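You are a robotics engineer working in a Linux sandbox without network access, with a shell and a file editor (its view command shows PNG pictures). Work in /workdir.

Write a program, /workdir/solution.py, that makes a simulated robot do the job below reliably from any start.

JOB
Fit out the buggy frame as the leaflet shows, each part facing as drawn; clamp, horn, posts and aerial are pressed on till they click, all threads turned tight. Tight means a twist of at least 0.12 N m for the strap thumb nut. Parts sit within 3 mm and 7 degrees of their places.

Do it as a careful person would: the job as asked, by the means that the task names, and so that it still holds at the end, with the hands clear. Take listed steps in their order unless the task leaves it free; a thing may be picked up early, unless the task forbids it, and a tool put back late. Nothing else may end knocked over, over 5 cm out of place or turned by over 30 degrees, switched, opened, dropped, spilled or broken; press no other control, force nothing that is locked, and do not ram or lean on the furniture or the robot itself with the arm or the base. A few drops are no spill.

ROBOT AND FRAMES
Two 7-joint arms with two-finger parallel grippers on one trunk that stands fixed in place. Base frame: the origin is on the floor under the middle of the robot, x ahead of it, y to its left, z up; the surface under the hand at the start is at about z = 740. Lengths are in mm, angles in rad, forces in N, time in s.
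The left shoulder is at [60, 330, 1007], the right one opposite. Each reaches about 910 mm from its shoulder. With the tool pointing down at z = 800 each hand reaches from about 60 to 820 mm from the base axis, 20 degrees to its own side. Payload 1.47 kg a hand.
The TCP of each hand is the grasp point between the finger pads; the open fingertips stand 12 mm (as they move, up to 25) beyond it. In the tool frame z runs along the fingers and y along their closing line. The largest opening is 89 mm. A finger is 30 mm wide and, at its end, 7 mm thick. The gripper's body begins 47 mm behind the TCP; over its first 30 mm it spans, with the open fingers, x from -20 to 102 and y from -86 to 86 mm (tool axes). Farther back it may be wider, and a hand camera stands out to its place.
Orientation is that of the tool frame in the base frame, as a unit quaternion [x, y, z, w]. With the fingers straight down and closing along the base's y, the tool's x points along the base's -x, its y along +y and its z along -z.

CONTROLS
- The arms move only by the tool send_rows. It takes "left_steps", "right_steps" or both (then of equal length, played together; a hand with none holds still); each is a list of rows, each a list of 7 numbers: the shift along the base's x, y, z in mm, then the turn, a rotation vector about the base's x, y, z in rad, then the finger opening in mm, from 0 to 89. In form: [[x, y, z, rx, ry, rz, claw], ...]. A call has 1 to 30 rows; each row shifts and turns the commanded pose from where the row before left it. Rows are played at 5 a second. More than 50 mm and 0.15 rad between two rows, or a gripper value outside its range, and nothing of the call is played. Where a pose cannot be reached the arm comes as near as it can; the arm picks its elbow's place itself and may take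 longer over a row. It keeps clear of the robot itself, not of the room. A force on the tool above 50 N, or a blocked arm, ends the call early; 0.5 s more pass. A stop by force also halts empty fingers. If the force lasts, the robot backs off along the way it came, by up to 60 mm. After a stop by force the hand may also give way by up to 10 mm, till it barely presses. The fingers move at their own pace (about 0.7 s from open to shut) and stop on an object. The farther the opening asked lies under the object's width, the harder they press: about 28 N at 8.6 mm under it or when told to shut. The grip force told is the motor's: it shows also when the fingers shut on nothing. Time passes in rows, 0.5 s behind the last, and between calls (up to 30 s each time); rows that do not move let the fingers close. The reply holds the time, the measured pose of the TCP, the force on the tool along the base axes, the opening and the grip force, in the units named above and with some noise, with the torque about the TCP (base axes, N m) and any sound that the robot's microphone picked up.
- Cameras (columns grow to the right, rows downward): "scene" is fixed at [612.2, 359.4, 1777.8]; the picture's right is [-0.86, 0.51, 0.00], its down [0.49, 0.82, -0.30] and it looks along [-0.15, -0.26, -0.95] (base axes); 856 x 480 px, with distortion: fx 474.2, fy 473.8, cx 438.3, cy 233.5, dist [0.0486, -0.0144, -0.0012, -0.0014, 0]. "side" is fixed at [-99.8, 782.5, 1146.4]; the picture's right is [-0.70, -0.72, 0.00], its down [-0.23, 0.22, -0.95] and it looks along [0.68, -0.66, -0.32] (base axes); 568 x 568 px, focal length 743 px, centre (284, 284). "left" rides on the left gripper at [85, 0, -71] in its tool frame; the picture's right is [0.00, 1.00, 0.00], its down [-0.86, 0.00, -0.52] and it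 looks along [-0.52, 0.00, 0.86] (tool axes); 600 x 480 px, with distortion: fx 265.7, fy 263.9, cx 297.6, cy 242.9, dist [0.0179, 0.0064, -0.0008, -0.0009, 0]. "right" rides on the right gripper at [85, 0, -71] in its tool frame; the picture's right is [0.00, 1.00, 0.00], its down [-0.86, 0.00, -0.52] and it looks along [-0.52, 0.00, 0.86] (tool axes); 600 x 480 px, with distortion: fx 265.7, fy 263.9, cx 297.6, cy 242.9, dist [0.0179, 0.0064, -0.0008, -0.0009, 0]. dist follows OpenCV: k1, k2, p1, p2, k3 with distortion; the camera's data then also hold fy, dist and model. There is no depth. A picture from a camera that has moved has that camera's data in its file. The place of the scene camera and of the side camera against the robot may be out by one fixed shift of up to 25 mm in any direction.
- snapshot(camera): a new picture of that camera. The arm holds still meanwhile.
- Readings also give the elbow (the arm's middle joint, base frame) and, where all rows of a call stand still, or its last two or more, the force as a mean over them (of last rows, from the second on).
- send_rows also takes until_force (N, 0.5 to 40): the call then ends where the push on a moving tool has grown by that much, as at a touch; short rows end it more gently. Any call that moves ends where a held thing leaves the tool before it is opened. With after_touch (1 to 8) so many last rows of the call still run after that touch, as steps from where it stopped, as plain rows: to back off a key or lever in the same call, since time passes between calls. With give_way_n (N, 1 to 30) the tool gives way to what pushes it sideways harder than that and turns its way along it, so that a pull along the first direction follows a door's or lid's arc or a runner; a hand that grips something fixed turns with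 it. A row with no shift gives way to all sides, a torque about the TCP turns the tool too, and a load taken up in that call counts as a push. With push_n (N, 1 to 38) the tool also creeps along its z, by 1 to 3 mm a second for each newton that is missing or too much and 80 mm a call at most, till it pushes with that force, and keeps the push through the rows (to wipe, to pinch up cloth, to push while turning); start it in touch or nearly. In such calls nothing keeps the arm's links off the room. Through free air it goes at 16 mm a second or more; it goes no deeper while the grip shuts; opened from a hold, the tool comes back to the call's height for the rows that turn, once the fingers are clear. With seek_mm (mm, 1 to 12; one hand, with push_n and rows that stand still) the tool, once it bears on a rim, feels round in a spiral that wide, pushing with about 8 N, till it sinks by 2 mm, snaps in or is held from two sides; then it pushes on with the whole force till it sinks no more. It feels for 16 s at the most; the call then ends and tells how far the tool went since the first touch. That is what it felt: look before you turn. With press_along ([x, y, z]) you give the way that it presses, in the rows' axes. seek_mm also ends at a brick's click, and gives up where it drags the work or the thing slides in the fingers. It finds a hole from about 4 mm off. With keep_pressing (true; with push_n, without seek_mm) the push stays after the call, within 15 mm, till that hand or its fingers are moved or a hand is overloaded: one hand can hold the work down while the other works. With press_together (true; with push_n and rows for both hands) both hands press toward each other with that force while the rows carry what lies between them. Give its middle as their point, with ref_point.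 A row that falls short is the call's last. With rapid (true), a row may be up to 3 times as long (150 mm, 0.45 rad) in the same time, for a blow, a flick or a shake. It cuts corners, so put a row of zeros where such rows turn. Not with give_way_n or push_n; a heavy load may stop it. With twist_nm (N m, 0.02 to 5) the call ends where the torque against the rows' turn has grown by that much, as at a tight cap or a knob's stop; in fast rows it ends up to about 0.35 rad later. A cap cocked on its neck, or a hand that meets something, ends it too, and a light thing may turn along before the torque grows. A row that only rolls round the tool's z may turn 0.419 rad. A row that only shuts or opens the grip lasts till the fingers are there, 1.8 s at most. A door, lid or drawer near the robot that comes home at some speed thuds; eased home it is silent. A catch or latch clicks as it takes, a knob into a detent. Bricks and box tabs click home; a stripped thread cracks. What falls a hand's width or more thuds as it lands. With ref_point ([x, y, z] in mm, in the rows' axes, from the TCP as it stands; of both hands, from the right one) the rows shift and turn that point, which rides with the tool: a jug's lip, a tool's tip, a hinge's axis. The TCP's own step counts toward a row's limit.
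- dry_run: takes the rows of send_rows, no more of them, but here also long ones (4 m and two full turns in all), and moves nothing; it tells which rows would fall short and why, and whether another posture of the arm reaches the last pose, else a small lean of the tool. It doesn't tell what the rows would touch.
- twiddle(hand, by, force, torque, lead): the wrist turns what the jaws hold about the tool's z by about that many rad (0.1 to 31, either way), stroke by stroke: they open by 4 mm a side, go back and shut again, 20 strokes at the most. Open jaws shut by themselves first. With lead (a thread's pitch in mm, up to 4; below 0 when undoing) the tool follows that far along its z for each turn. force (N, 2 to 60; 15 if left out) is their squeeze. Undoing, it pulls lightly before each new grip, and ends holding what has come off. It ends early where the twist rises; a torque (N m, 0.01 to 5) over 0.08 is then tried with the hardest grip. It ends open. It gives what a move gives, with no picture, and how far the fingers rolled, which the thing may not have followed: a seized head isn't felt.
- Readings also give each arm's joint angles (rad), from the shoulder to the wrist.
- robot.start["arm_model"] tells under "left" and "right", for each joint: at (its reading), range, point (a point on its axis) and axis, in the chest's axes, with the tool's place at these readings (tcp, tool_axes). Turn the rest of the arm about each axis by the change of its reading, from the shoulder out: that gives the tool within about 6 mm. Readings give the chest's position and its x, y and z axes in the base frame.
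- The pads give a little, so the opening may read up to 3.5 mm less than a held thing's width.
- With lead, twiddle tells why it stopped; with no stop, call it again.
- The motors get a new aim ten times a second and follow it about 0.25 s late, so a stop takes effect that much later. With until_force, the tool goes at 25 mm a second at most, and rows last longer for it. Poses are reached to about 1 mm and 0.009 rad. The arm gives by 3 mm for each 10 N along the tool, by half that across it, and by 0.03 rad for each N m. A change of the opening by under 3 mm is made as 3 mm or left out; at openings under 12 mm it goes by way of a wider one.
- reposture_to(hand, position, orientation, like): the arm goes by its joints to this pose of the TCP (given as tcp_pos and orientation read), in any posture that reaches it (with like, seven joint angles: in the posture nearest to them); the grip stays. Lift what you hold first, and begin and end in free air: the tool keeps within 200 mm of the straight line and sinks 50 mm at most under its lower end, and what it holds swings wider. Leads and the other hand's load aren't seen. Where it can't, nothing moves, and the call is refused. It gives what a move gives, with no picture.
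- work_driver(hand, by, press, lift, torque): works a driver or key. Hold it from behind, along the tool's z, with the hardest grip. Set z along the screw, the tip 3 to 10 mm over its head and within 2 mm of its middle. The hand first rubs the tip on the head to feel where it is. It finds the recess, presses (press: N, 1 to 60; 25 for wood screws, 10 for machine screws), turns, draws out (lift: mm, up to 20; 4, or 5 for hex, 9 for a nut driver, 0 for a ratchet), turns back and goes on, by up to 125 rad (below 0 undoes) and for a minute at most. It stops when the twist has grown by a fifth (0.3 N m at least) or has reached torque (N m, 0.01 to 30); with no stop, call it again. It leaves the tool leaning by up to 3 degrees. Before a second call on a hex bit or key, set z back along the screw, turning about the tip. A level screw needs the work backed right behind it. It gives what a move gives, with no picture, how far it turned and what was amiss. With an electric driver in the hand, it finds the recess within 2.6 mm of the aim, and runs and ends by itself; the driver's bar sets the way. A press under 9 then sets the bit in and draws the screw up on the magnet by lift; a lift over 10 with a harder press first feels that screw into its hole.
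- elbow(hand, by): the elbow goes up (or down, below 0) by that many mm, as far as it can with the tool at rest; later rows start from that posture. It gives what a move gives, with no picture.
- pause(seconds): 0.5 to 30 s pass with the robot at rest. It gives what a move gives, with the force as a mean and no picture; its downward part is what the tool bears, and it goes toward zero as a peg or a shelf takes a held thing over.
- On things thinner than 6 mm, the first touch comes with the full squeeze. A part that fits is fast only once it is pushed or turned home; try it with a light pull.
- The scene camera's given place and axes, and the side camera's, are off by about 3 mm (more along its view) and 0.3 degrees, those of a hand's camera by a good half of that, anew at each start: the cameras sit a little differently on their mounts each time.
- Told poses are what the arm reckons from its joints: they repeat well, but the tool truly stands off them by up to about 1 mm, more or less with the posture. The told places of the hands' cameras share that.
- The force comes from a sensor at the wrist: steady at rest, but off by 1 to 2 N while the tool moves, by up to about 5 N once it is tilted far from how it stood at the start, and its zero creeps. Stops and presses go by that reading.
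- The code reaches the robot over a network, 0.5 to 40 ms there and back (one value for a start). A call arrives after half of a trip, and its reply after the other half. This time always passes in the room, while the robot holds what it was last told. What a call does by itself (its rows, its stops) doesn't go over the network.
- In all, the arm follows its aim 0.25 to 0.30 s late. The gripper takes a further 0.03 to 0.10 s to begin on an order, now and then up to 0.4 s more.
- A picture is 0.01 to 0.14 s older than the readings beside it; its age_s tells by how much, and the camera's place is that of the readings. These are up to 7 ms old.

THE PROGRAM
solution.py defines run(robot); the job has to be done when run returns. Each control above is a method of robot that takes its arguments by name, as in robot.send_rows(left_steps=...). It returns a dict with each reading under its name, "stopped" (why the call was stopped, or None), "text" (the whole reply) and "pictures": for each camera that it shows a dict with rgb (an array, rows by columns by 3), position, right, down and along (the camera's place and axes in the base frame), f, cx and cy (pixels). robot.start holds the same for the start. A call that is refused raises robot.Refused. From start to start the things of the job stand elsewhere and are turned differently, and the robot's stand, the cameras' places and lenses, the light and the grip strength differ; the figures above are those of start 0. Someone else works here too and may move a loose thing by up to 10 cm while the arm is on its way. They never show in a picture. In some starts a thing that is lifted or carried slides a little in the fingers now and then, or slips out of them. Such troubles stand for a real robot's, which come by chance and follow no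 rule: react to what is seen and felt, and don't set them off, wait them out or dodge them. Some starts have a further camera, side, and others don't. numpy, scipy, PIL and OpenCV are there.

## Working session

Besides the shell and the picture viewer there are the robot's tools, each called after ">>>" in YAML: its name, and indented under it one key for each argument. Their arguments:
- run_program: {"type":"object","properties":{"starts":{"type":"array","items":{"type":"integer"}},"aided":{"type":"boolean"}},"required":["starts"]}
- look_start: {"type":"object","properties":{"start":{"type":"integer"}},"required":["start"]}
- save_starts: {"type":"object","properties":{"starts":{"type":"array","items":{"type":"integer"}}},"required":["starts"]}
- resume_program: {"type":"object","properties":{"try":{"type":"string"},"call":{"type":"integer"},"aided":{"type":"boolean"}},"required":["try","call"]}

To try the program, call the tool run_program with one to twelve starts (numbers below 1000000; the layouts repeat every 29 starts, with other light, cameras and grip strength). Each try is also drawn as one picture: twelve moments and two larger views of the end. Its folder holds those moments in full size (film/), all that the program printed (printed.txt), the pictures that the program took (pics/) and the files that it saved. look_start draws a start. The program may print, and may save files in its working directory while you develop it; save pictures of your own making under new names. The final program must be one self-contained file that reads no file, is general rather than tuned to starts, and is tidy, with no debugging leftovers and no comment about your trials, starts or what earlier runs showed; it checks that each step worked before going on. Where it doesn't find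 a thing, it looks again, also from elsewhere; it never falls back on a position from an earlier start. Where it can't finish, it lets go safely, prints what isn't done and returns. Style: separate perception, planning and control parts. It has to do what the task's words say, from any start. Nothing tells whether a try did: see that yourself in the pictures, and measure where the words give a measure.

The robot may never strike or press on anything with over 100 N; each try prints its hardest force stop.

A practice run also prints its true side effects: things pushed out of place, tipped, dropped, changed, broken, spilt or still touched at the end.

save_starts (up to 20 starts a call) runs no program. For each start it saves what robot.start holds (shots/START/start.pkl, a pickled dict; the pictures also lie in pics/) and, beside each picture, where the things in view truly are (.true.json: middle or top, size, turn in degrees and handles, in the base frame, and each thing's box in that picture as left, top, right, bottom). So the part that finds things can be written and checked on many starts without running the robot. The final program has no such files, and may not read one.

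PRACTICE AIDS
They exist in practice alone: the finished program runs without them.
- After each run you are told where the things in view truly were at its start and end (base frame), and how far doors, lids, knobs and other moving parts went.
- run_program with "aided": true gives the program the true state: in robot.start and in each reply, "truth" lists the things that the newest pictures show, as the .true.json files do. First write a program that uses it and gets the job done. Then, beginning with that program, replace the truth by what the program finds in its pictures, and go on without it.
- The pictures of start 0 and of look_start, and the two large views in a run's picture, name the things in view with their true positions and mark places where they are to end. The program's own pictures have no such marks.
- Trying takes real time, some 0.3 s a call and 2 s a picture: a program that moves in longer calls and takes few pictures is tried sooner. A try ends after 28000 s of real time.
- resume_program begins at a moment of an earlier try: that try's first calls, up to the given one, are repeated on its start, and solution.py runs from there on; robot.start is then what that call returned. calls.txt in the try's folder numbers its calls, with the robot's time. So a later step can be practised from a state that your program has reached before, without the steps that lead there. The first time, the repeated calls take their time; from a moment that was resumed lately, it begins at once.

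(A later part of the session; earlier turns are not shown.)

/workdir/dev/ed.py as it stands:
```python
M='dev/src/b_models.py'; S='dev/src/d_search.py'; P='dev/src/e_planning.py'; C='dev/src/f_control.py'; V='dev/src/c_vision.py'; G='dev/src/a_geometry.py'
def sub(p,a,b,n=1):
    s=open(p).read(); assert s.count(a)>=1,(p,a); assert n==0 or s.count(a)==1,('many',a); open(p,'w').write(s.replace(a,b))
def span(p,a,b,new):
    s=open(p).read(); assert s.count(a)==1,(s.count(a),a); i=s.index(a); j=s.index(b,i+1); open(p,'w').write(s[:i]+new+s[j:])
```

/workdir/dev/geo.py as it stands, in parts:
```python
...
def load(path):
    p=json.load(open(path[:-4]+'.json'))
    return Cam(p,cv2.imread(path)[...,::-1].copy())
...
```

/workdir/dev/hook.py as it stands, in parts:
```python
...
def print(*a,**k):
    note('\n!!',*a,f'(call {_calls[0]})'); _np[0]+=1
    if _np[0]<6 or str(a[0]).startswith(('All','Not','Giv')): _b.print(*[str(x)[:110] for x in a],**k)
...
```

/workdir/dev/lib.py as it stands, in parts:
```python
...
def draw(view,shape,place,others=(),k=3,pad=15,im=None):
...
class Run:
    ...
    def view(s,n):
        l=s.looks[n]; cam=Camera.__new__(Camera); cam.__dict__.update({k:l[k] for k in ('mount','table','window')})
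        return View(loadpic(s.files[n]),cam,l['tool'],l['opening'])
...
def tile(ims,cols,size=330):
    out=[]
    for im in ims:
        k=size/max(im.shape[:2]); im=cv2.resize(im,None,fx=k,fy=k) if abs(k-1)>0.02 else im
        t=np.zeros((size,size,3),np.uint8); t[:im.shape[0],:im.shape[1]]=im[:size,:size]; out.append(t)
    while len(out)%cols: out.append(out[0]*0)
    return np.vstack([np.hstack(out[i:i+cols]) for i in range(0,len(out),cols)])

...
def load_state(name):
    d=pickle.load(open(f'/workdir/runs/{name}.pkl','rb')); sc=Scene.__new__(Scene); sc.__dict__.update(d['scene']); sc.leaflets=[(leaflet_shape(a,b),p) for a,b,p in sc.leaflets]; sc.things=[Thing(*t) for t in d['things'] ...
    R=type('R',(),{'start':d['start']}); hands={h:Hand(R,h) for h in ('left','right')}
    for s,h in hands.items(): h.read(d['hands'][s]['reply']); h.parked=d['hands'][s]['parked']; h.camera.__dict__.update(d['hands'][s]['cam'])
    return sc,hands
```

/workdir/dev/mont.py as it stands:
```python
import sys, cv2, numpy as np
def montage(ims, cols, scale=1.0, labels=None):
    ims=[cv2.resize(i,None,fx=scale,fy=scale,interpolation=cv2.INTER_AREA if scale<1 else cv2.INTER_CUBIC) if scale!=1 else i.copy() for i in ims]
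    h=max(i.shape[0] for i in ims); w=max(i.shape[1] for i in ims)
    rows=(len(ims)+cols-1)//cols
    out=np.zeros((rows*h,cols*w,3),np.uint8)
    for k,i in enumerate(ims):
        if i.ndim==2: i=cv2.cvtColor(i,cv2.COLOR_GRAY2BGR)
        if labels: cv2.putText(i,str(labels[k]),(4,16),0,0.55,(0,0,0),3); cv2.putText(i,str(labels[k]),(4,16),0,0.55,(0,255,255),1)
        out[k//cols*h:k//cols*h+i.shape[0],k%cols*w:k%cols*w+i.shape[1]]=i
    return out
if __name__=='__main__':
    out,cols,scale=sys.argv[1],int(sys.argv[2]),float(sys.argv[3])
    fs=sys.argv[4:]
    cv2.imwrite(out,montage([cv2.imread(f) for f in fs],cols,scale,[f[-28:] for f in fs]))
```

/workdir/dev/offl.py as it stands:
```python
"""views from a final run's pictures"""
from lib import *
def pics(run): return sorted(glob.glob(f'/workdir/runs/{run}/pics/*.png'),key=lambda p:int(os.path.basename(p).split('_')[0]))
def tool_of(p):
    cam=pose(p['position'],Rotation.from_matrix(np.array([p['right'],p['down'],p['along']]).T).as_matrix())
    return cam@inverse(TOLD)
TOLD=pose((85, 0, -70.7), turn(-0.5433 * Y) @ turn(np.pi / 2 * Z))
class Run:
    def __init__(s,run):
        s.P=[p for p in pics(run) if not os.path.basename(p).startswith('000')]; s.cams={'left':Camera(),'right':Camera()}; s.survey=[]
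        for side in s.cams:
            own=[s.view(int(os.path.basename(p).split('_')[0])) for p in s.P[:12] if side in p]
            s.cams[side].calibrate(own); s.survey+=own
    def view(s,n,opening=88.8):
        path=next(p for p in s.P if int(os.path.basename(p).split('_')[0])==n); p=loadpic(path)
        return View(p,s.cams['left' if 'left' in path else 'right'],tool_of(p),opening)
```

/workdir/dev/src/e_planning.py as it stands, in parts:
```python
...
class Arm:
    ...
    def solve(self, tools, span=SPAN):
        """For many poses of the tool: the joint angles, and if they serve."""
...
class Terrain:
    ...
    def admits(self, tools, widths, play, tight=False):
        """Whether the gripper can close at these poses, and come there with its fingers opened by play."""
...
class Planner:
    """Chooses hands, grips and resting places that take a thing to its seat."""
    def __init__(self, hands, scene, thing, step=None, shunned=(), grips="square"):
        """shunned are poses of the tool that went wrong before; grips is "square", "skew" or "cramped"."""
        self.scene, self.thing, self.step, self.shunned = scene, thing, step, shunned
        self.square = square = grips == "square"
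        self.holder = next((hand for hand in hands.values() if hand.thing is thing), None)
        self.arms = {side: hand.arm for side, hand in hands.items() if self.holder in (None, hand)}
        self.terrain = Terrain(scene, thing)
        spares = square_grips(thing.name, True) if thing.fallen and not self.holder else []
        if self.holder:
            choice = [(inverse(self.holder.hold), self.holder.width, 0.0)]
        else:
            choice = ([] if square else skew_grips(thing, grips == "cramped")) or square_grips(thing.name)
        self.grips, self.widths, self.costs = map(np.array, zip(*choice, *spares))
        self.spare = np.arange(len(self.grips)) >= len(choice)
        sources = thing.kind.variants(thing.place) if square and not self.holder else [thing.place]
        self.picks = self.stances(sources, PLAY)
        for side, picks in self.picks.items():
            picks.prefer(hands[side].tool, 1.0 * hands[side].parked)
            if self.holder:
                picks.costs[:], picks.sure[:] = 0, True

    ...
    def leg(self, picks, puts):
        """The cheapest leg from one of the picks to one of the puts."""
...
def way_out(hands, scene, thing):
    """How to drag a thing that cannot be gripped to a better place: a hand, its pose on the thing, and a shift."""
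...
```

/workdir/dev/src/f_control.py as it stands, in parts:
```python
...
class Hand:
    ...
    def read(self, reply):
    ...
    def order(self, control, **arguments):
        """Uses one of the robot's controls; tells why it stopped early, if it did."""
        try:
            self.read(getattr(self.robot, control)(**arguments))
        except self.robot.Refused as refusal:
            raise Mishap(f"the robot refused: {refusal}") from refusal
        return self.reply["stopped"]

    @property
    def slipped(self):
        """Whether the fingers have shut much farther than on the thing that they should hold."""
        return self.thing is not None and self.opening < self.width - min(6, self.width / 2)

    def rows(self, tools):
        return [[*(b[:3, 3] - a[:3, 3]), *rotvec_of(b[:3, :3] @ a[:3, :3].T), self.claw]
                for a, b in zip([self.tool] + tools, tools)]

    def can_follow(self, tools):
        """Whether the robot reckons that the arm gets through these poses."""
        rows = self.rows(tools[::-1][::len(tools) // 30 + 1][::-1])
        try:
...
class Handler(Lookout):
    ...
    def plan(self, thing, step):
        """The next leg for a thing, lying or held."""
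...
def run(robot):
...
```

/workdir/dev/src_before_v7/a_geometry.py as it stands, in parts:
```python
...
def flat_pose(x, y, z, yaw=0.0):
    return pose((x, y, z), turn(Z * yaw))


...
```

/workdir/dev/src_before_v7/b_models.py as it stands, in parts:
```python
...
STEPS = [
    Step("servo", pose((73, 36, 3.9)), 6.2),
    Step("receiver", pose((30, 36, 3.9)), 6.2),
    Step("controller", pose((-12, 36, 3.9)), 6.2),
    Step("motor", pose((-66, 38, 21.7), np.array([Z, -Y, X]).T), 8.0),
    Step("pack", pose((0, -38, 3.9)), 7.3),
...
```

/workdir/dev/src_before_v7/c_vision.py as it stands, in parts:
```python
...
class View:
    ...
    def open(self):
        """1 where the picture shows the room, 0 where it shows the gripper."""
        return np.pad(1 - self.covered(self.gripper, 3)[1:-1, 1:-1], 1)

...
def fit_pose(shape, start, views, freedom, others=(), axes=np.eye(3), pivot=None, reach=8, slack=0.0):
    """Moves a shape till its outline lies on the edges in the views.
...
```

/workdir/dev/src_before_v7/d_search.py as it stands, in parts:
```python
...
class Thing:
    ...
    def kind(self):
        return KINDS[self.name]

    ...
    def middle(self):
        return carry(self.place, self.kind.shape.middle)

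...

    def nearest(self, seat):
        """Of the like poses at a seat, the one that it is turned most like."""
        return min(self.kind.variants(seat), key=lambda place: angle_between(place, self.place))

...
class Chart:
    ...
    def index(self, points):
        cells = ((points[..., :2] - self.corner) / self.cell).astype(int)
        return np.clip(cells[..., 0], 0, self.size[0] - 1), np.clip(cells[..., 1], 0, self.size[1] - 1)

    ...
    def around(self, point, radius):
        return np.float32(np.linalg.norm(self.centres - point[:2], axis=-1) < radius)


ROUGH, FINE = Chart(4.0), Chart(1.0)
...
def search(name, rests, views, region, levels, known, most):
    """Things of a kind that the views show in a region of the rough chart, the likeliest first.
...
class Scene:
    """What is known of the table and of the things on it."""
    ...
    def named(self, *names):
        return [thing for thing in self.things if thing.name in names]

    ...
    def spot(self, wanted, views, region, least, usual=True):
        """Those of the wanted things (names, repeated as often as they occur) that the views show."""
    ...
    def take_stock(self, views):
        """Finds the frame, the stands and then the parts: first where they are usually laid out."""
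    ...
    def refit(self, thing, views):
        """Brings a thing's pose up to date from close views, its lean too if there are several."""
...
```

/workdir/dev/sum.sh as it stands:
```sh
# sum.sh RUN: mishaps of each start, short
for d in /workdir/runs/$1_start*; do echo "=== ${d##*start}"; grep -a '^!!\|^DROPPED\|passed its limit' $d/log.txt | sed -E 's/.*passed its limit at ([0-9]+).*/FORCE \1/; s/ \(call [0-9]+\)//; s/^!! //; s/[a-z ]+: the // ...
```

```bash
cd /workdir && python3 - <<'E'
import glob,os,subprocess
P=sorted(glob.glob('runs/074_start280/pics/*.png'),key=lambda p:int(os.path.basename(p).split('_')[0]))
P=[p for p in P if 585<int(os.path.basename(p).split('_')[0])<905]
print(len(P)); P=P[::3][:24]
subprocess.run(['python3','dev/mont.py','out/m.png','6','0.45']+P)
E
```

```text
84
```

View /workdir/out/m.png

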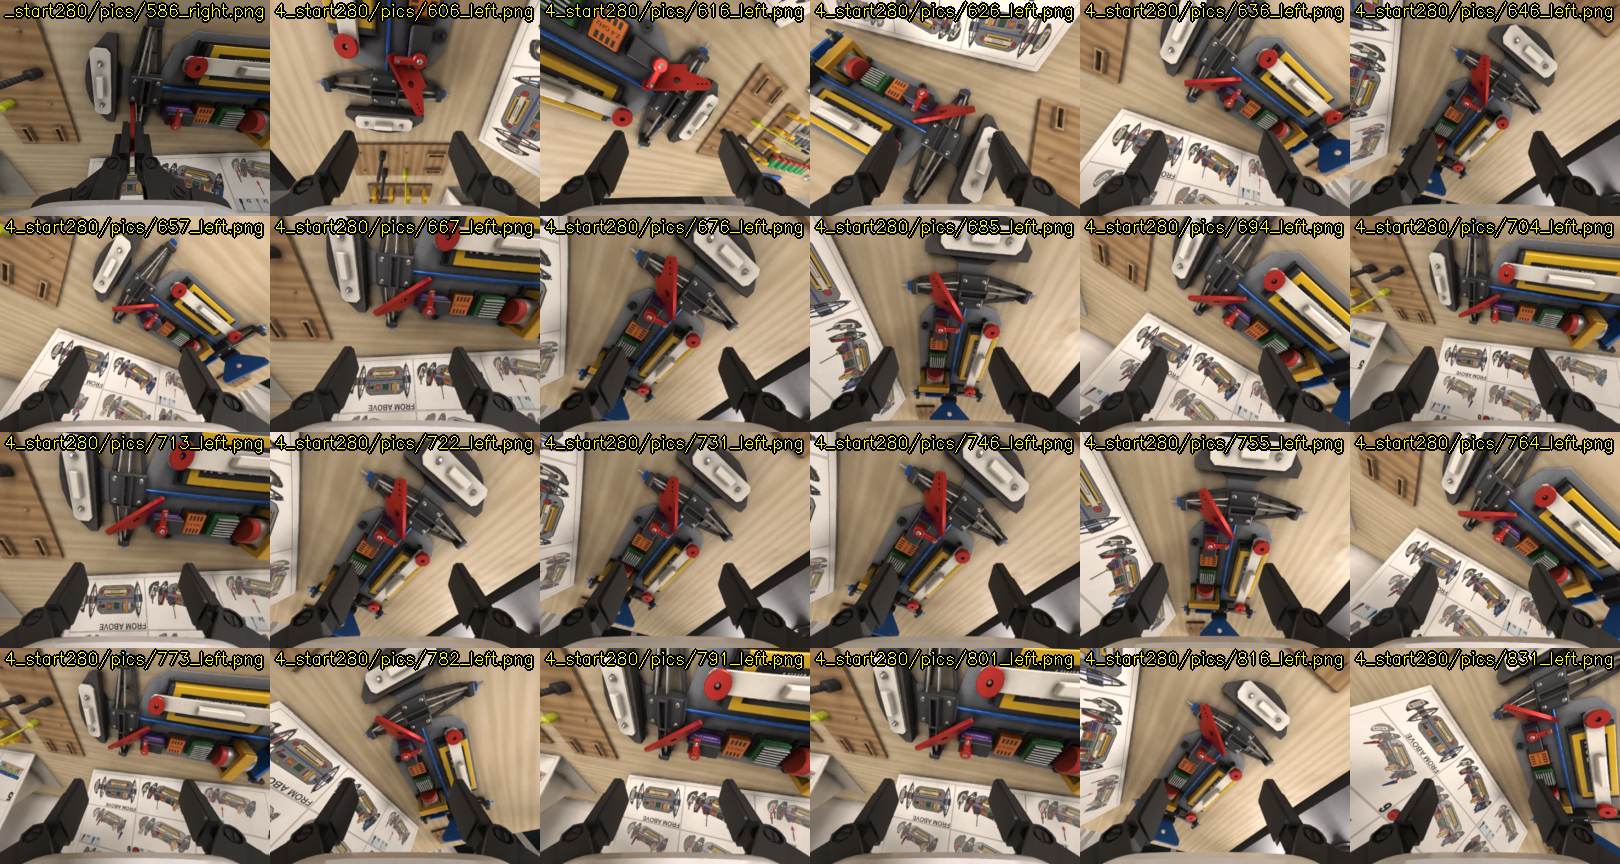

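```bash
cd /workdir && python3 - <<'E'
import glob,os,subprocess
P=sorted(glob.glob('runs/074_start276/pics/*.png'),key=lambda p:int(os.path.basename(p).split('_')[0]))
P=[p for p in P if 185<int(os.path.basename(p).split('_')[0])<520]
print(len(P)); P=P[:4]+P[4::4][:20]
subprocess.run(['python3','dev/mont.py','out/m.png','6','0.45']+P)
E
```

```text
86
```

View /workdir/out/m.png

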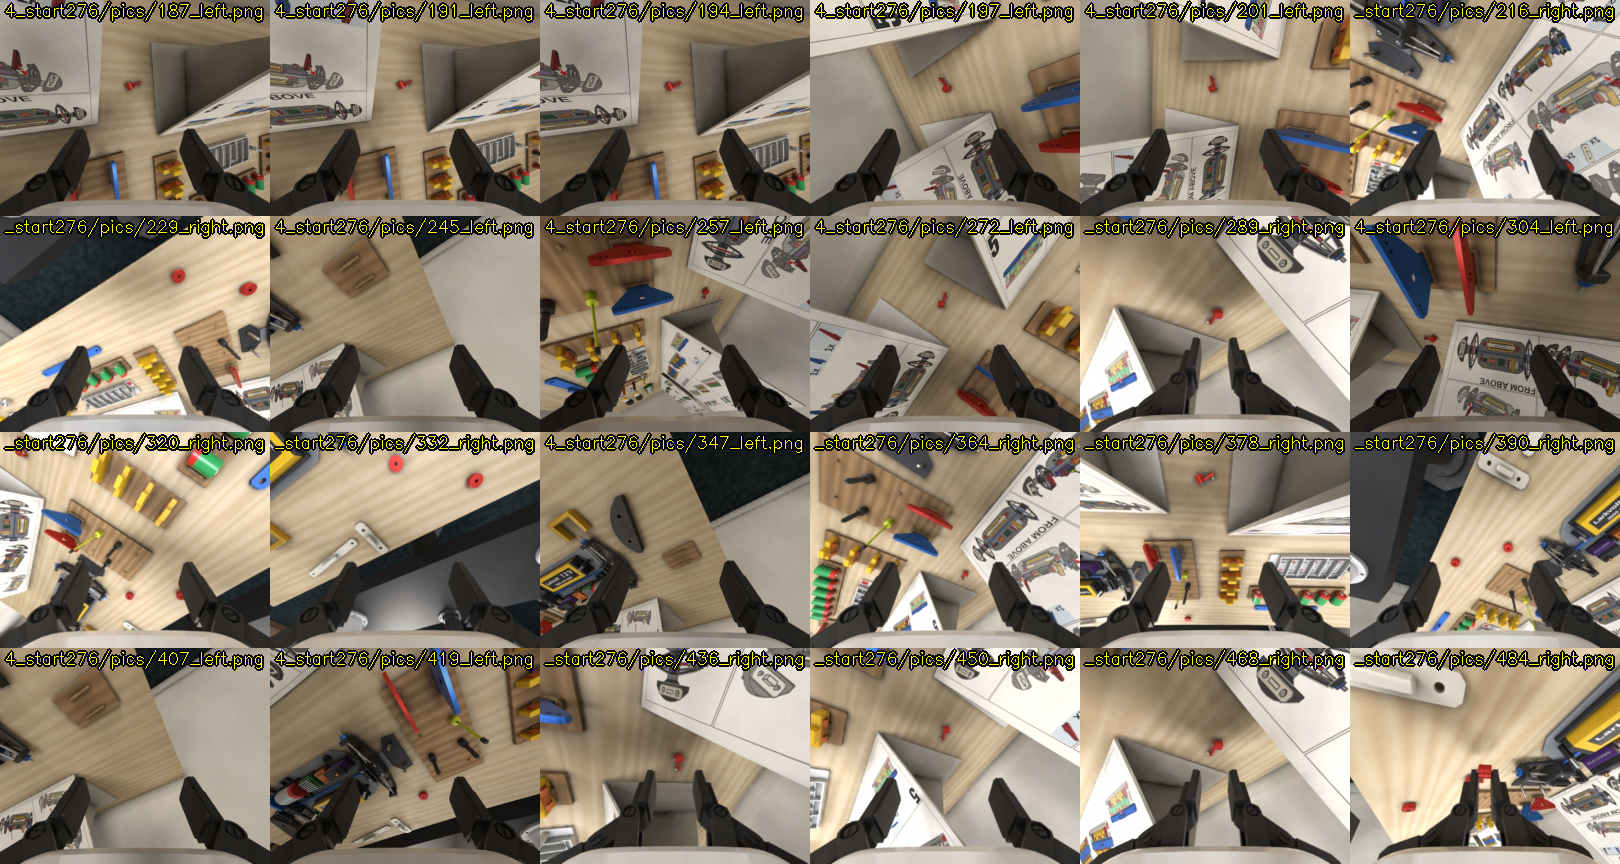

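```bash
cd /workdir && grep -a -B1 "passed its limit" runs/06[0-9]_start*/log.txt runs/05[4-9]_start*/log.txt | grep -av '^--$\|!! ' | sed -E 's/TRUE.*//; s/runs\///; s/\/log.txt//; s/the force on the tool passed its limit//; s/\(the readings.*//' | cut -c1-190 | tail -14; python3 - <<'E'
C=[l.split() for l in open('/workdir/runs/074_start279/calls.txt')]
out=[];prev=0
for c in C:
    t=float(c[1]); k=c[-1]; d=t-prev; prev=t
    out.append({'snapshot':f'[{c[0]}]\n','dry_run':'','elbow':'E'}.get(k,f'{d:.1f}' if k=='send_rows' else k))
L=' '.join(o for o in out if o).split('\n')
print('\n'.join(l for l in L if len(l.split())>7))
E
```

```text
055_start223-== motor: left w36.0 last True square True cost 1.2 t=472.8 [0, 0] grip 35.7 False
055_start223:[call 298 send_rows stopped: stopped in row 4 (left hand):  at 50 N 
 1.2 0.9 1.0 2.5 2.0 1.2 1.5 [78]
 1.2 1.0 0.9 2.5 1.8 1.1 1.6 [106]
 1.1 1.0 0.9 2.6 2.4 1.7 2.0 1.1 1.6 [130]
 1.1 0.9 1.0 1.9 1.0 1.0 0.9 1.3 1.8 1.2 1.7 [184]
 0.9 1.0 0.9 1.0 2.0 1.0 0.9 1.0 1.0 0.9 1.0 0.9 1.0 0.9 1.0 1.3 1.2 1.3 [204]
 1.8 2.1 1.8 1.2 1.5 E 3.6 [252]
 1.1 1.6 2.0 0.9 1.0 0.9 1.4 1.7 1.2 1.5 [292]
 E 2.0 0.9 1.0 0.9 2.0 0.9 1.0 0.9 1.0 0.9 1.0 1.0 0.9 1.4 1.2 1.4 [311]
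 1.1 1.0 0.9 5.8 1.7 1.0 1.5 [336]
 1.1 0.9 1.8 1.8 1.3 1.0 0.9 1.0 3.5 1.8 1.1 1.6 [386]
 1.1 1.0 0.9 1.4 5.0 1.1 1.0 twiddle [437]
 1.2 1.1 0.9 1.3 1.2 1.1 1.2 1.1 1.0 1.5 5.0 1.2 0.9 twiddle [479]
 1.1 1.0 0.9 2.6 1.8 1.1 1.6 [507]
 1.2 0.9 1.0 1.8 1.0 1.0 0.9 1.0 0.9 1.0 0.9 1.0 1.3 1.8 1.1 1.6 [561]
 1.2 1.0 0.9 2.4 0.9 1.0 0.9 1.0 1.0 0.9 1.0 1.3 1.8 1.1 1.6 [594]
 1.1 2.1 0.9 1.0 0.9 1.0 0.9 1.0 0.9 1.0 0.9 1.0 0.9 1.0 0.9 1.2 1.8 1.5 [638]
```

```bash
cd /workdir && sed -n 630,639p runs/074_start279/calls.txt; cat > solution.py <<'E'
def run(robot):
    print(robot.start["text"][:1500])
E
```

```text
630 1145.0 s send_rows
631 1146.0 s send_rows
632 1146.9 s send_rows
633 1147.9 s send_rows
634 1148.8 s send_rows
635 1150.0 s send_rows
636 1151.8 s send_rows
637 1153.3 s send_rows
638 1153.4 s snapshot
639 1153.6 s dry_run
```

>>> resume_program:
  try: "074_start279"
  call: 635

```text
start 279: the program ran to its end; ended at 1150 s after 0 calls; force stops 1, the hardest at 66 N; side effects: bg aerial is still touched; picture: runs/075_start279/film.png
truly, at the start (base frame, mm): buggy motor middle [832.0, 233.0, 758.0], turned -5.0 degrees; speed controller middle [497.0, 342.0, 751.0], turned -84.0 degrees; receiver middle [430.0, -14.0, 749.0], turned -105.0 degrees; steering servo middle [427.0, -149.0, 762.0], turned 149.0 degrees; drive pack middle [439.0, 99.0, 751.0], turned 84.0 degrees; pack strap middle [491.0, -76.0, 749.0], turned -90.0 degrees; front buffer middle [555.0, 219.0, 749.0], turned -93.0 degrees; buffer brace middle [435.0, -259.0, 748.0], turned -108.0 degrees; short red damper stay middle [700.0, -253.0, 767.0], turned -90.0 degrees; tall blue damper stay middle [700.0, -309.0, 774.0], turned -90.0 degrees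; motor clamp middle [425.0, 284.0, 748.0], turned 146.0 degrees; strap thumb nut middle [462.0, -352.0, 746.0], turned 56.0 degrees; body post middle [588.0, -251.0, 778.0], turned -90.0 degrees; strap thumb nut middle [791.0, -291.0, 746.0], turned -76.0 degrees; body post middle [588.0, -311.0, 778.0], turned -90.0 degrees; servo horn middle [552.0, -344.0, 749.0], turned 144.0 degrees
truly, at the end (base frame, mm): buggy motor middle [670.0, 80.0, 762.0], turned -91.0 degrees; speed controller middle [668.0, 19.0, 755.0], turned -91.0 degrees; receiver middle [667.0, -22.0, 753.0], turned 89.0 degrees; steering servo middle [667.0, -65.0, 766.0], turned -91.0 degrees; drive pack middle [594.0, 8.0, 755.0], turned 89.0 degrees; pack strap middle [594.0, 9.0, 776.0], turned 89.0 degrees; front buffer middle [629.0, -180.0, 753.0], turned -91.0 degrees; buffer brace middle [629.0, -178.0, 770.0], turned 89.0 degrees; short red damper stay middle [630.0, -120.0, 789.0], turned -91.0 degrees; tall blue damper stay middle [633.0, 138.0, 796.0], turned -91.0 degrees; motor clamp middle [671.0, 74.0, 767.0], turned 89.0 degrees; strap thumb nut middle [595.0, 87.0, 779.0], turned 29.0 degrees; body post middle [657.0, -178.0, 797.0], turned 164.0 degrees; strap thumb nut middle [592.0, -69.0, 779.0], turned 20.0 degrees; body post middle [601.0, -177.0, 797.0], turned -59.0 degrees; servo horn middle [658.0, -75.0, 791.0], turned -91.0 degrees
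clock: 1150.0
left_tcp_pos: [290.2, 629.1, 1030.6]
left_orientation: [0.988, -0.154, 0.0, 0.001]
left_contact_force: [0.2, -0.2, 0.4]
left_torque: [0.04, 0.07, 0.03]
left_opening: 34.4
left_grasp_force: 0.1
left_joint angles: [-0.056, -0.473, -0.709, 2.189, -0.309, 1.335, -0.942]
left_elbow: [-39.0, 359.1, 1286.0]
right_tcp_pos: [691.5, -55.1, 797.1]
right_orientation: [0.854, 0.49, 0.151, -0.086]
right_contact_force: [-2.0, -3.0, 3.4]
right_torque: [0.39, -0.16, 0.09]
right_opening: 3.2
right_grasp_force: 25.8
right_joint angles: [0.129, 0.794, 0.298, 1.529, 0.035, 0.576, -0.754]
right_elbow: [300.1, -283.0, 1177.0]
right joints allow a turn about the tool's z of: [4.363, -2.793]
chest position: [-0.1, -0.1, 1007.2]
chest axes: [[1.0, 0.0, 0.0001], [0.0, 1.0, 0.0], [-0.0001, 0.0, 1.0]]
heard: snap
stops so far: 1, the hardest at 66 N
stopped in row 2 (right hand): the force on the tool passed its limit at 66 N (the readings are from after the stop); the commanded pose is now the measured one
```

```bash
cd /workdir && cp dev/final_v7.py solution.py
```

```text
(no output)
```

```bash
cd /workdir
cd dev && grep -n '"short stay"\|"tall stay"' -A3 src/b_models.py | head -30; cat > t_280.py <<'E'
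from lib import *
import offl
r=offl.Run('074_start280'); sc=Scene(r.survey,740.); sc.take_stock(r.survey); sc.haunts=[]
nums=[int(os.path.basename(p).split('_')[0]) for p in r.P]; nums=[n for n in nums if 600<n<850]; print(nums)
fr=sc.named('frame')[0]; v=r.view(616)
f=search('frame',fr.kind.rests,[r.view(606),v],ROUGH.around(fr.middle,170),np.full(ROUGH.size,740.),[],4)[0]; fr.place=f.place; print(f.score,fr.middle)
for st in STEPS[:13]:
    th=next(t for t in sc.named(st.name) if not t.seated); th.place=sc.seat(st); th.seated=True
sc.things.remove(sc.named('short stay')[0])
pickle.dump(sc.things and [(t.name,t.place,t.score,t.seated) for t in sc.things],open('/workdir/out/s280.pkl','wb'))
seat=sc.seat(STEPS[13])[:3,3]; ims=[]
for a,b in ((616,619),(636,640),(657,660),(676,679),(704,707),(764,767)):
    vs=[r.view(min(nums,key=lambda n:abs(n-k))) for k in (a,b)]; t=time.time()
    fs=sc.spot(['short stay'],vs[:1],ROUGH.around(seat,120),0.3,usual=False)
    if not fs: print(a,'none'); continue
    th=fs[0]; s0=th.score; sc.things.append(th); ok=sc.refit(th,vs); sc.things.remove(th)
    print(a,round(s0,2),ok,round(th.score,2),th.middle.round(),th.place[2,:3].round(2),round(time.time()-t))
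    ims+=[draw(v,th.kind.shape,th.place,k=260) for v in vs]
cv2.imwrite('/workdir/out/m.png',tile(ims,6,260))
E
python3 t_280.py
```

```text
193:    "tall stay": Kind(stay_solids("blue", 52), "blue", [-Z, X, Z], 2, [((0, 0, 40), X, 5)],
194-                      [((-2.5, 0, 45), Y, 84), ((-2.5, 0, 26), Z, 52), ((0, 0, 10), X, 5)]),
195:    "short stay": Kind(stay_solids("red", 38), "red", [-Z, X, Z], 2, [((0, 0, 27), X, 5)],
196-                       [((-2.5, 0, 31), Y, 84), ((-2.5, 0, 19), Z, 38), ((0, 0, 10), X, 5)]),
197-    "post": Kind([peg("black", 0, 0, 0, 16.6, 6.9), peg("black", 0, 0, 16.6, 20, 6.9, 3.45),
198-                  peg("black", 0, 0, 20, 55.3, 3.45, sides=16), peg("black", 0, 0, 55.3, 59.5, 3.45, 2, sides=16)],
--
209:STAYS = ("tall stay", "short stay")
210-RACKED = STAYS + ("post", "aerial")
211-
212-
--
239:    Step("tall stay", pose((-128.5, 0, 29.9)), 8.2),
240:    Step("short stay", pose((128.5, 0, 29.9)), 8.2),
241-    Step("post", pose((186, 28, 26.7)), 8.4, "click"),
242-    Step("post", pose((186, -28, 26.7)), 8.4, "click"),
243-    Step("aerial", pose((58, 63, 11.6)), 6.6, "click"),
[602, 606, 609, 613, 616, 619, 622, 626, 629, 632, 636, 639, 643, 646, 649, 654, 657, 660, 663, 667, 670, 673, 676, 679, 682, 685, 688, 691, 694, 698, 701, 704, 707, 710, 713, 716, 719, 722, 725, 728, 731, 734, 743, 746, 749, 752, 755, 758, 761, 764, 767, 770, 773, 776, 779, 782, 785, 788, 791, 795, 798, 801, 810, 813, 816, 819, 822, 831, 834, 837, 840, 843]Traceback (most recent call last):
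  File "/workdir/dev/t_280.py", line 6, in <module>
    f=search('frame',fr.kind.rests,[r.view(606),v],ROUGH.around(fr.middle,170),np.full(ROUGH.size,740.),[],4)[0]; fr.place=f.place; print(f.score,fr.middle)
      ~~~~~~~~~~~~~~~~~~~~~~~~~~~~~~~~~~~~~~~~~~~~~~~~~~~~~~~~~~~~~~~~~~~~~~~~~~~~~~~~~~~~~~~~~~~~~~~~~~~~~~~^^^
IndexError: list index out of range
```

View /workdir/out/m.png

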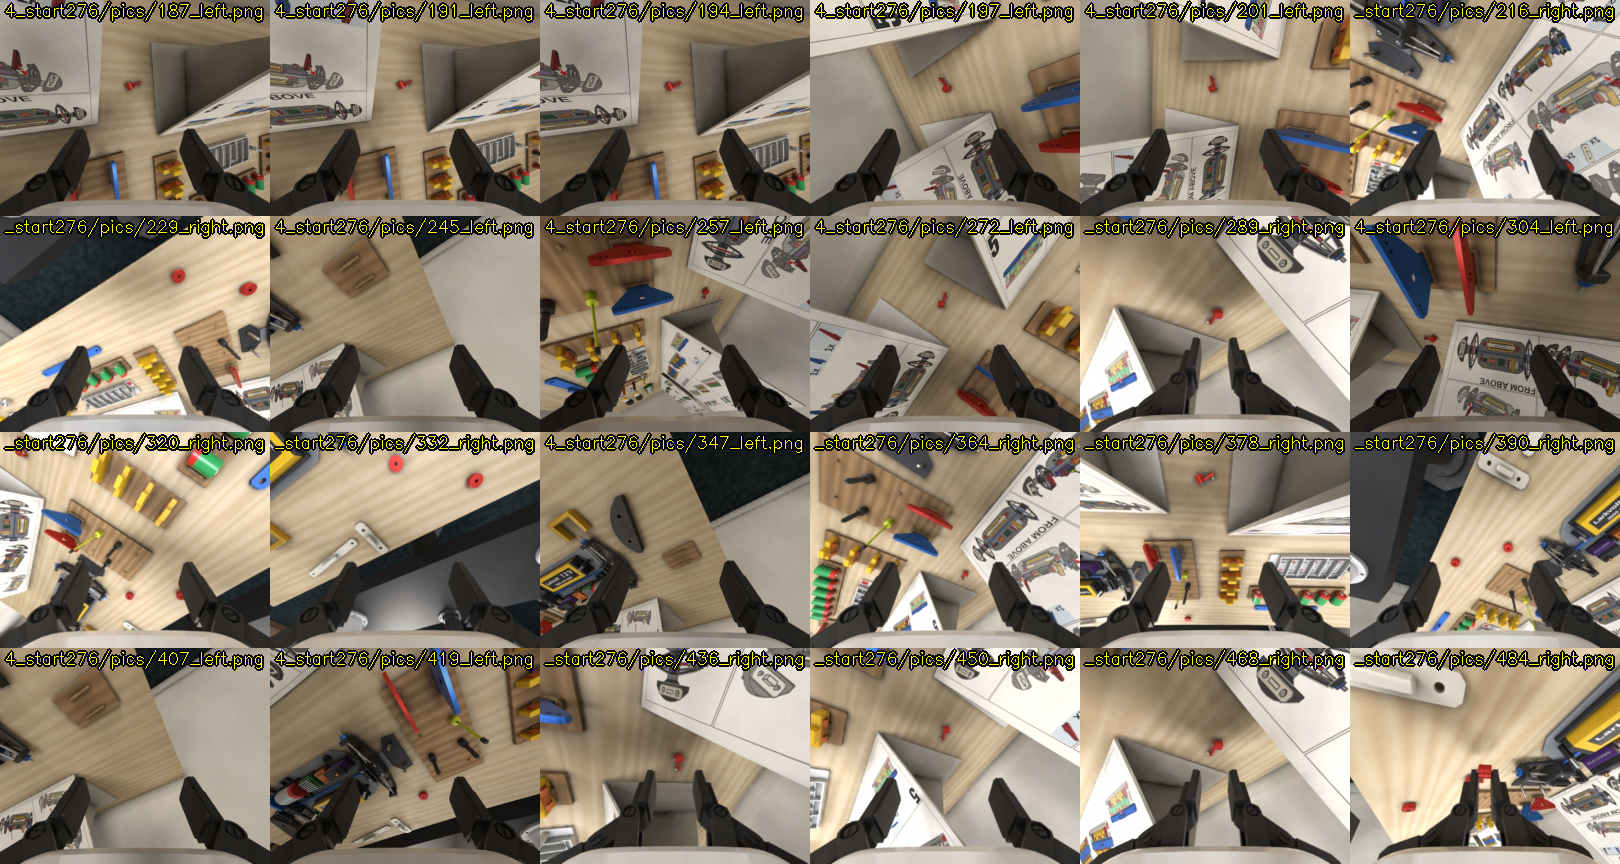

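```bash
cd /workdir/dev && python3 - <<'E'
s=open('t_280.py').read()
a=s.index("f=search("); b=s.index("for st in STEPS")
s=s[:a]+"""fr.place=flat_pose(468.8,-24.8,740,np.radians(-95.8)); f=fit_pose(fr.kind.shape,fr.place,[r.view(626)],3*np.array([1,1,.2,.001,.001,.006]),[v.gripper],reach=15); print(f.share,f.place[:3,3]); fr.place=f.place
"""+s[b:]
s=s.replace("; print(nums)","")
open('t_280.py','w').write(s)
E
python3 t_280.py
```

```text
0.0 [468.8 -24.8 740. ]
616 0.46 True 0.52 [ 495. -137.  773.] [ 0.97 -0.14  0.2 ] 6
636 0.64 True 0.91 [ 492. -139.  768.] [ 0.63 -0.23  0.75] 5
657 0.51 True 0.57 [ 485. -142.  787.] [-0. -0. -1.] 4
676 0.44 True 0.91 [ 492. -139.  768.] [ 0.63 -0.23  0.74] 7
704 0.56 True 0.64 [ 485. -139.  773.] [ 0.45 -0.07  0.89] 5
764 0.49 True 0.89 [ 492. -139.  768.] [ 0.63 -0.24  0.74] 5
```

View /workdir/out/m.png

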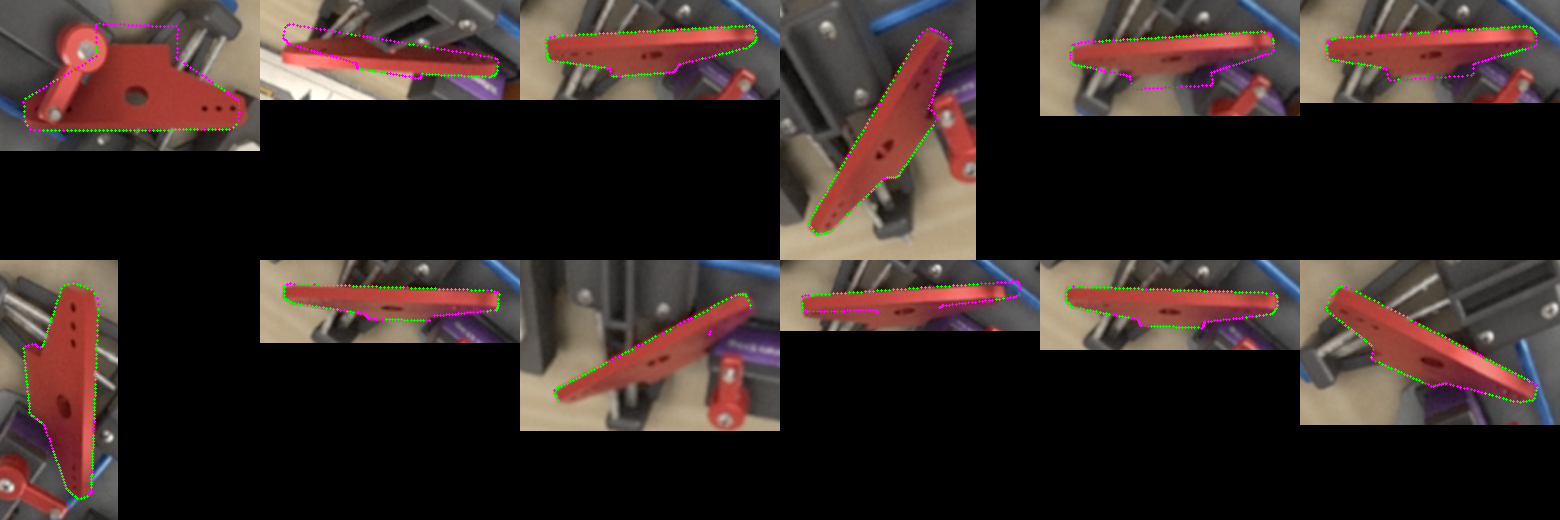

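```bash
cd /workdir/dev && cat > t_280b.py <<'E'
from lib import *
import offl
_,hands=load_state('073_start251/stateS')
r=offl.Run('074_start280'); sc=Scene(r.survey,740.); sc.take_stock(r.survey); sc.haunts=[]
sc.things=[Thing(*t) for t in pickle.load(open('/workdir/out/s280.pkl','rb'))]
vs=[r.view(636),r.view(639)]; seat=sc.seat(STEPS[13])[:3,3]
th=sc.spot(['short stay'],vs[:1],ROUGH.around(seat,120),0.3,usual=False)[0]; sc.things.append(th); sc.refit(th,vs)
print(th.score,th.middle,th.fallen,th.down)
pickle.dump((_scene:={k:v for k,v in sc.__dict__.items() if k not in('things','leaflets')},[(t.name,t.place,t.score,t.seated) for t in sc.things]),open('/workdir/out/s280b.pkl','wb'))
for g in ('square','skew','cramped'):
    t=time.time(); P=Planner(hands,sc,th,STEPS[13],[],g); leg=P.plan()
    print(g,len(P.grips),leg and (leg.side,leg.width,round(leg.cost,1),leg.last,(leg.source@leg.grip)[:3,2].round(2)),round(time.time()-t))
    for side,pk in P.picks.items():
        tools=(pk.places[:,None]@P.grips).reshape(-1,4,4); w=np.tile(P.widths,len(pk.places)); up=(tools[:,2,2]<-0.0)&(tools[:,2,0]>-0.7)
        ok=P.terrain.admits(tools[up],w[up],6,tight=True); re=pk.arm.solve(tools[up][ok])[1] if ok.any() else np.array([])
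        print('  ',side,up.sum(),'clear',ok.sum(),'reach',re.sum(),sorted(set(w[up][ok].round())))
print(way_out(hands.values(),sc,th))
E
python3 t_280b.py
```

```text
0.9117472575566484 [ 492.265 -139.181  768.122] False [ 0.  0. -1.]
square 2016 None 1
   left 1736 clear 0 reach 0.0 []
   right 1736 clear 0 reach 0.0 []
skew 2016 None 0
   left 868 clear 0 reach 0.0 []
   right 868 clear 0 reach 0.0 []
cramped 2016 None 0
   left 868 clear 0 reach 0.0 []
   right 868 clear 0 reach 0.0 []
None
```

```bash
cd /workdir && cp -r dev/src dev/src_before_v8 && grep -n "def stay_solids" -A8 dev/src/b_models.py && python3 - <<'E'
import sys; sys.path.insert(0,'dev')
from ed import *
sub(M,'''                      [((-2.5, 0, 45), Y, 84), ((-2.5, 0, 26), Z, 52), ((0, 0, 10), X, 5)]),''',
'''                      [((-2.5, 0, 45), Y, 84), ((-2.5, 0, 26), Z, 52), ((0, 0, 10), X, 5),
                       ((0, 31, 45), X, 5), ((0, -31, 45), X, 5)]),''')
sub(M,'''                       [((-2.5, 0, 31), Y, 84), ((-2.5, 0, 19), Z, 38), ((0, 0, 10), X, 5)]),''',
'''                       [((-2.5, 0, 31), Y, 84), ((-2.5, 0, 19), Z, 38), ((0, 0, 10), X, 5),
                        ((0, 31, 31), X, 5), ((0, -31, 31), X, 5)]),''')
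sub(S,'''    def nearest(self, seat):''','''    @property
    def leans(self):
        return self.down @ self.place[2, :3] > -0.96

    def nearest(self, seat):''')
sub(P,"if thing.fallen and not self.holder else []","if (thing.fallen or thing.leans) and not self.holder else []")
E
cd dev; python3 t_280b.py; grep -n "def downs" -A8 src/b_models.py
```

```text
73:def stay_solids(colour, height):
74-    wing = [(16, 11.5), (42, height - 11.4), (42, height - 2.6), (39.4, height)]
75-    return [block(colour, 0, 0, 5, 30, 0, 11.5),
76-            slab(colour, wing + [(-y, z) for y, z in reversed(wing)], -2.5, 2.5, axis=0)]
77-
78-
79-LEAFLET_HEIGHT, LEAFLET_SLOPE = 300, 1.9
80-
81-
0.9117472575566484 [ 492.265 -139.181  768.122] False [ 0.  0. -1.]
square 11394 ('right', np.int64(84), np.float64(11.4), False, array([ 0.26, -0.11, -0.96])) 1
   left 9990 clear 1282 reach 940 [np.int64(5), np.int64(84)]
   right 9990 clear 1282 reach 761 [np.int64(5), np.int64(84)]
skew 11394 ('right', np.int64(84), np.float64(12.0), False, array([ 0.11, -0.2 , -0.97])) 0
   left 4995 clear 635 reach 464 [np.int64(5), np.int64(84)]
   right 4995 clear 635 reach 390 [np.int64(5), np.int64(84)]
cramped 11394 ('right', np.int64(84), np.float64(12.0), False, array([ 0.11, -0.2 , -0.97])) 0
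   left 4995 clear 635 reach 464 [np.int64(5), np.int64(84)]
   right 4995 clear 635 reach 390 [np.int64(5), np.int64(84)]
None
117:    def downs(self):
118-        """For each of its rests, all the like directions."""
119-        return np.array([[like[:3, :3] @ unit(down) for like in self.variants(np.eye(4))] for down in self.rests])
120-
121-    def tipped(self, down, towards):
122-        """Directions from a rest's towards another one that, pointing down, let it fall back on that rest."""
123-        axis = np.cross(unit(down), towards)
124-        ways = turn(np.outer(np.arange(6) * 0.2, unit(axis))) @ unit(down)
125-        heights = ((self.shape.corners - self.shape.skin.mean(0)) @ ways.T).max(0)
```

```bash
cd /workdir; cmp solution.py dev/final_v7.py && echo same_as_v7; wc -l solution.py; diff -r dev/src_before_v8 dev/src
```

```text
same_as_v7
2611 solution.py
diff -r dev/src_before_v8/b_models.py dev/src/b_models.py
194c194,195
<                       [((-2.5, 0, 45), Y, 84), ((-2.5, 0, 26), Z, 52), ((0, 0, 10), X, 5)]),
---
>                       [((-2.5, 0, 45), Y, 84), ((-2.5, 0, 26), Z, 52), ((0, 0, 10), X, 5),
>                        ((0, 31, 45), X, 5), ((0, -31, 45), X, 5)]),
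196c197,198
<                        [((-2.5, 0, 31), Y, 84), ((-2.5, 0, 19), Z, 38), ((0, 0, 10), X, 5)]),
---
>                        [((-2.5, 0, 31), Y, 84), ((-2.5, 0, 19), Z, 38), ((0, 0, 10), X, 5),
>                         ((0, 31, 31), X, 5), ((0, -31, 31), X, 5)]),
diff -r dev/src_before_v8/d_search.py dev/src/d_search.py
29a30,33
>     @property
>     def leans(self):
>         return self.down @ self.place[2, :3] > -0.96
> 
diff -r dev/src_before_v8/e_planning.py dev/src/e_planning.py
295c295
<         spares = square_grips(thing.name, True) if thing.fallen and not self.holder else []
---
>         spares = square_grips(thing.name, True) if (thing.fallen or thing.leans) and not self.holder else []
```

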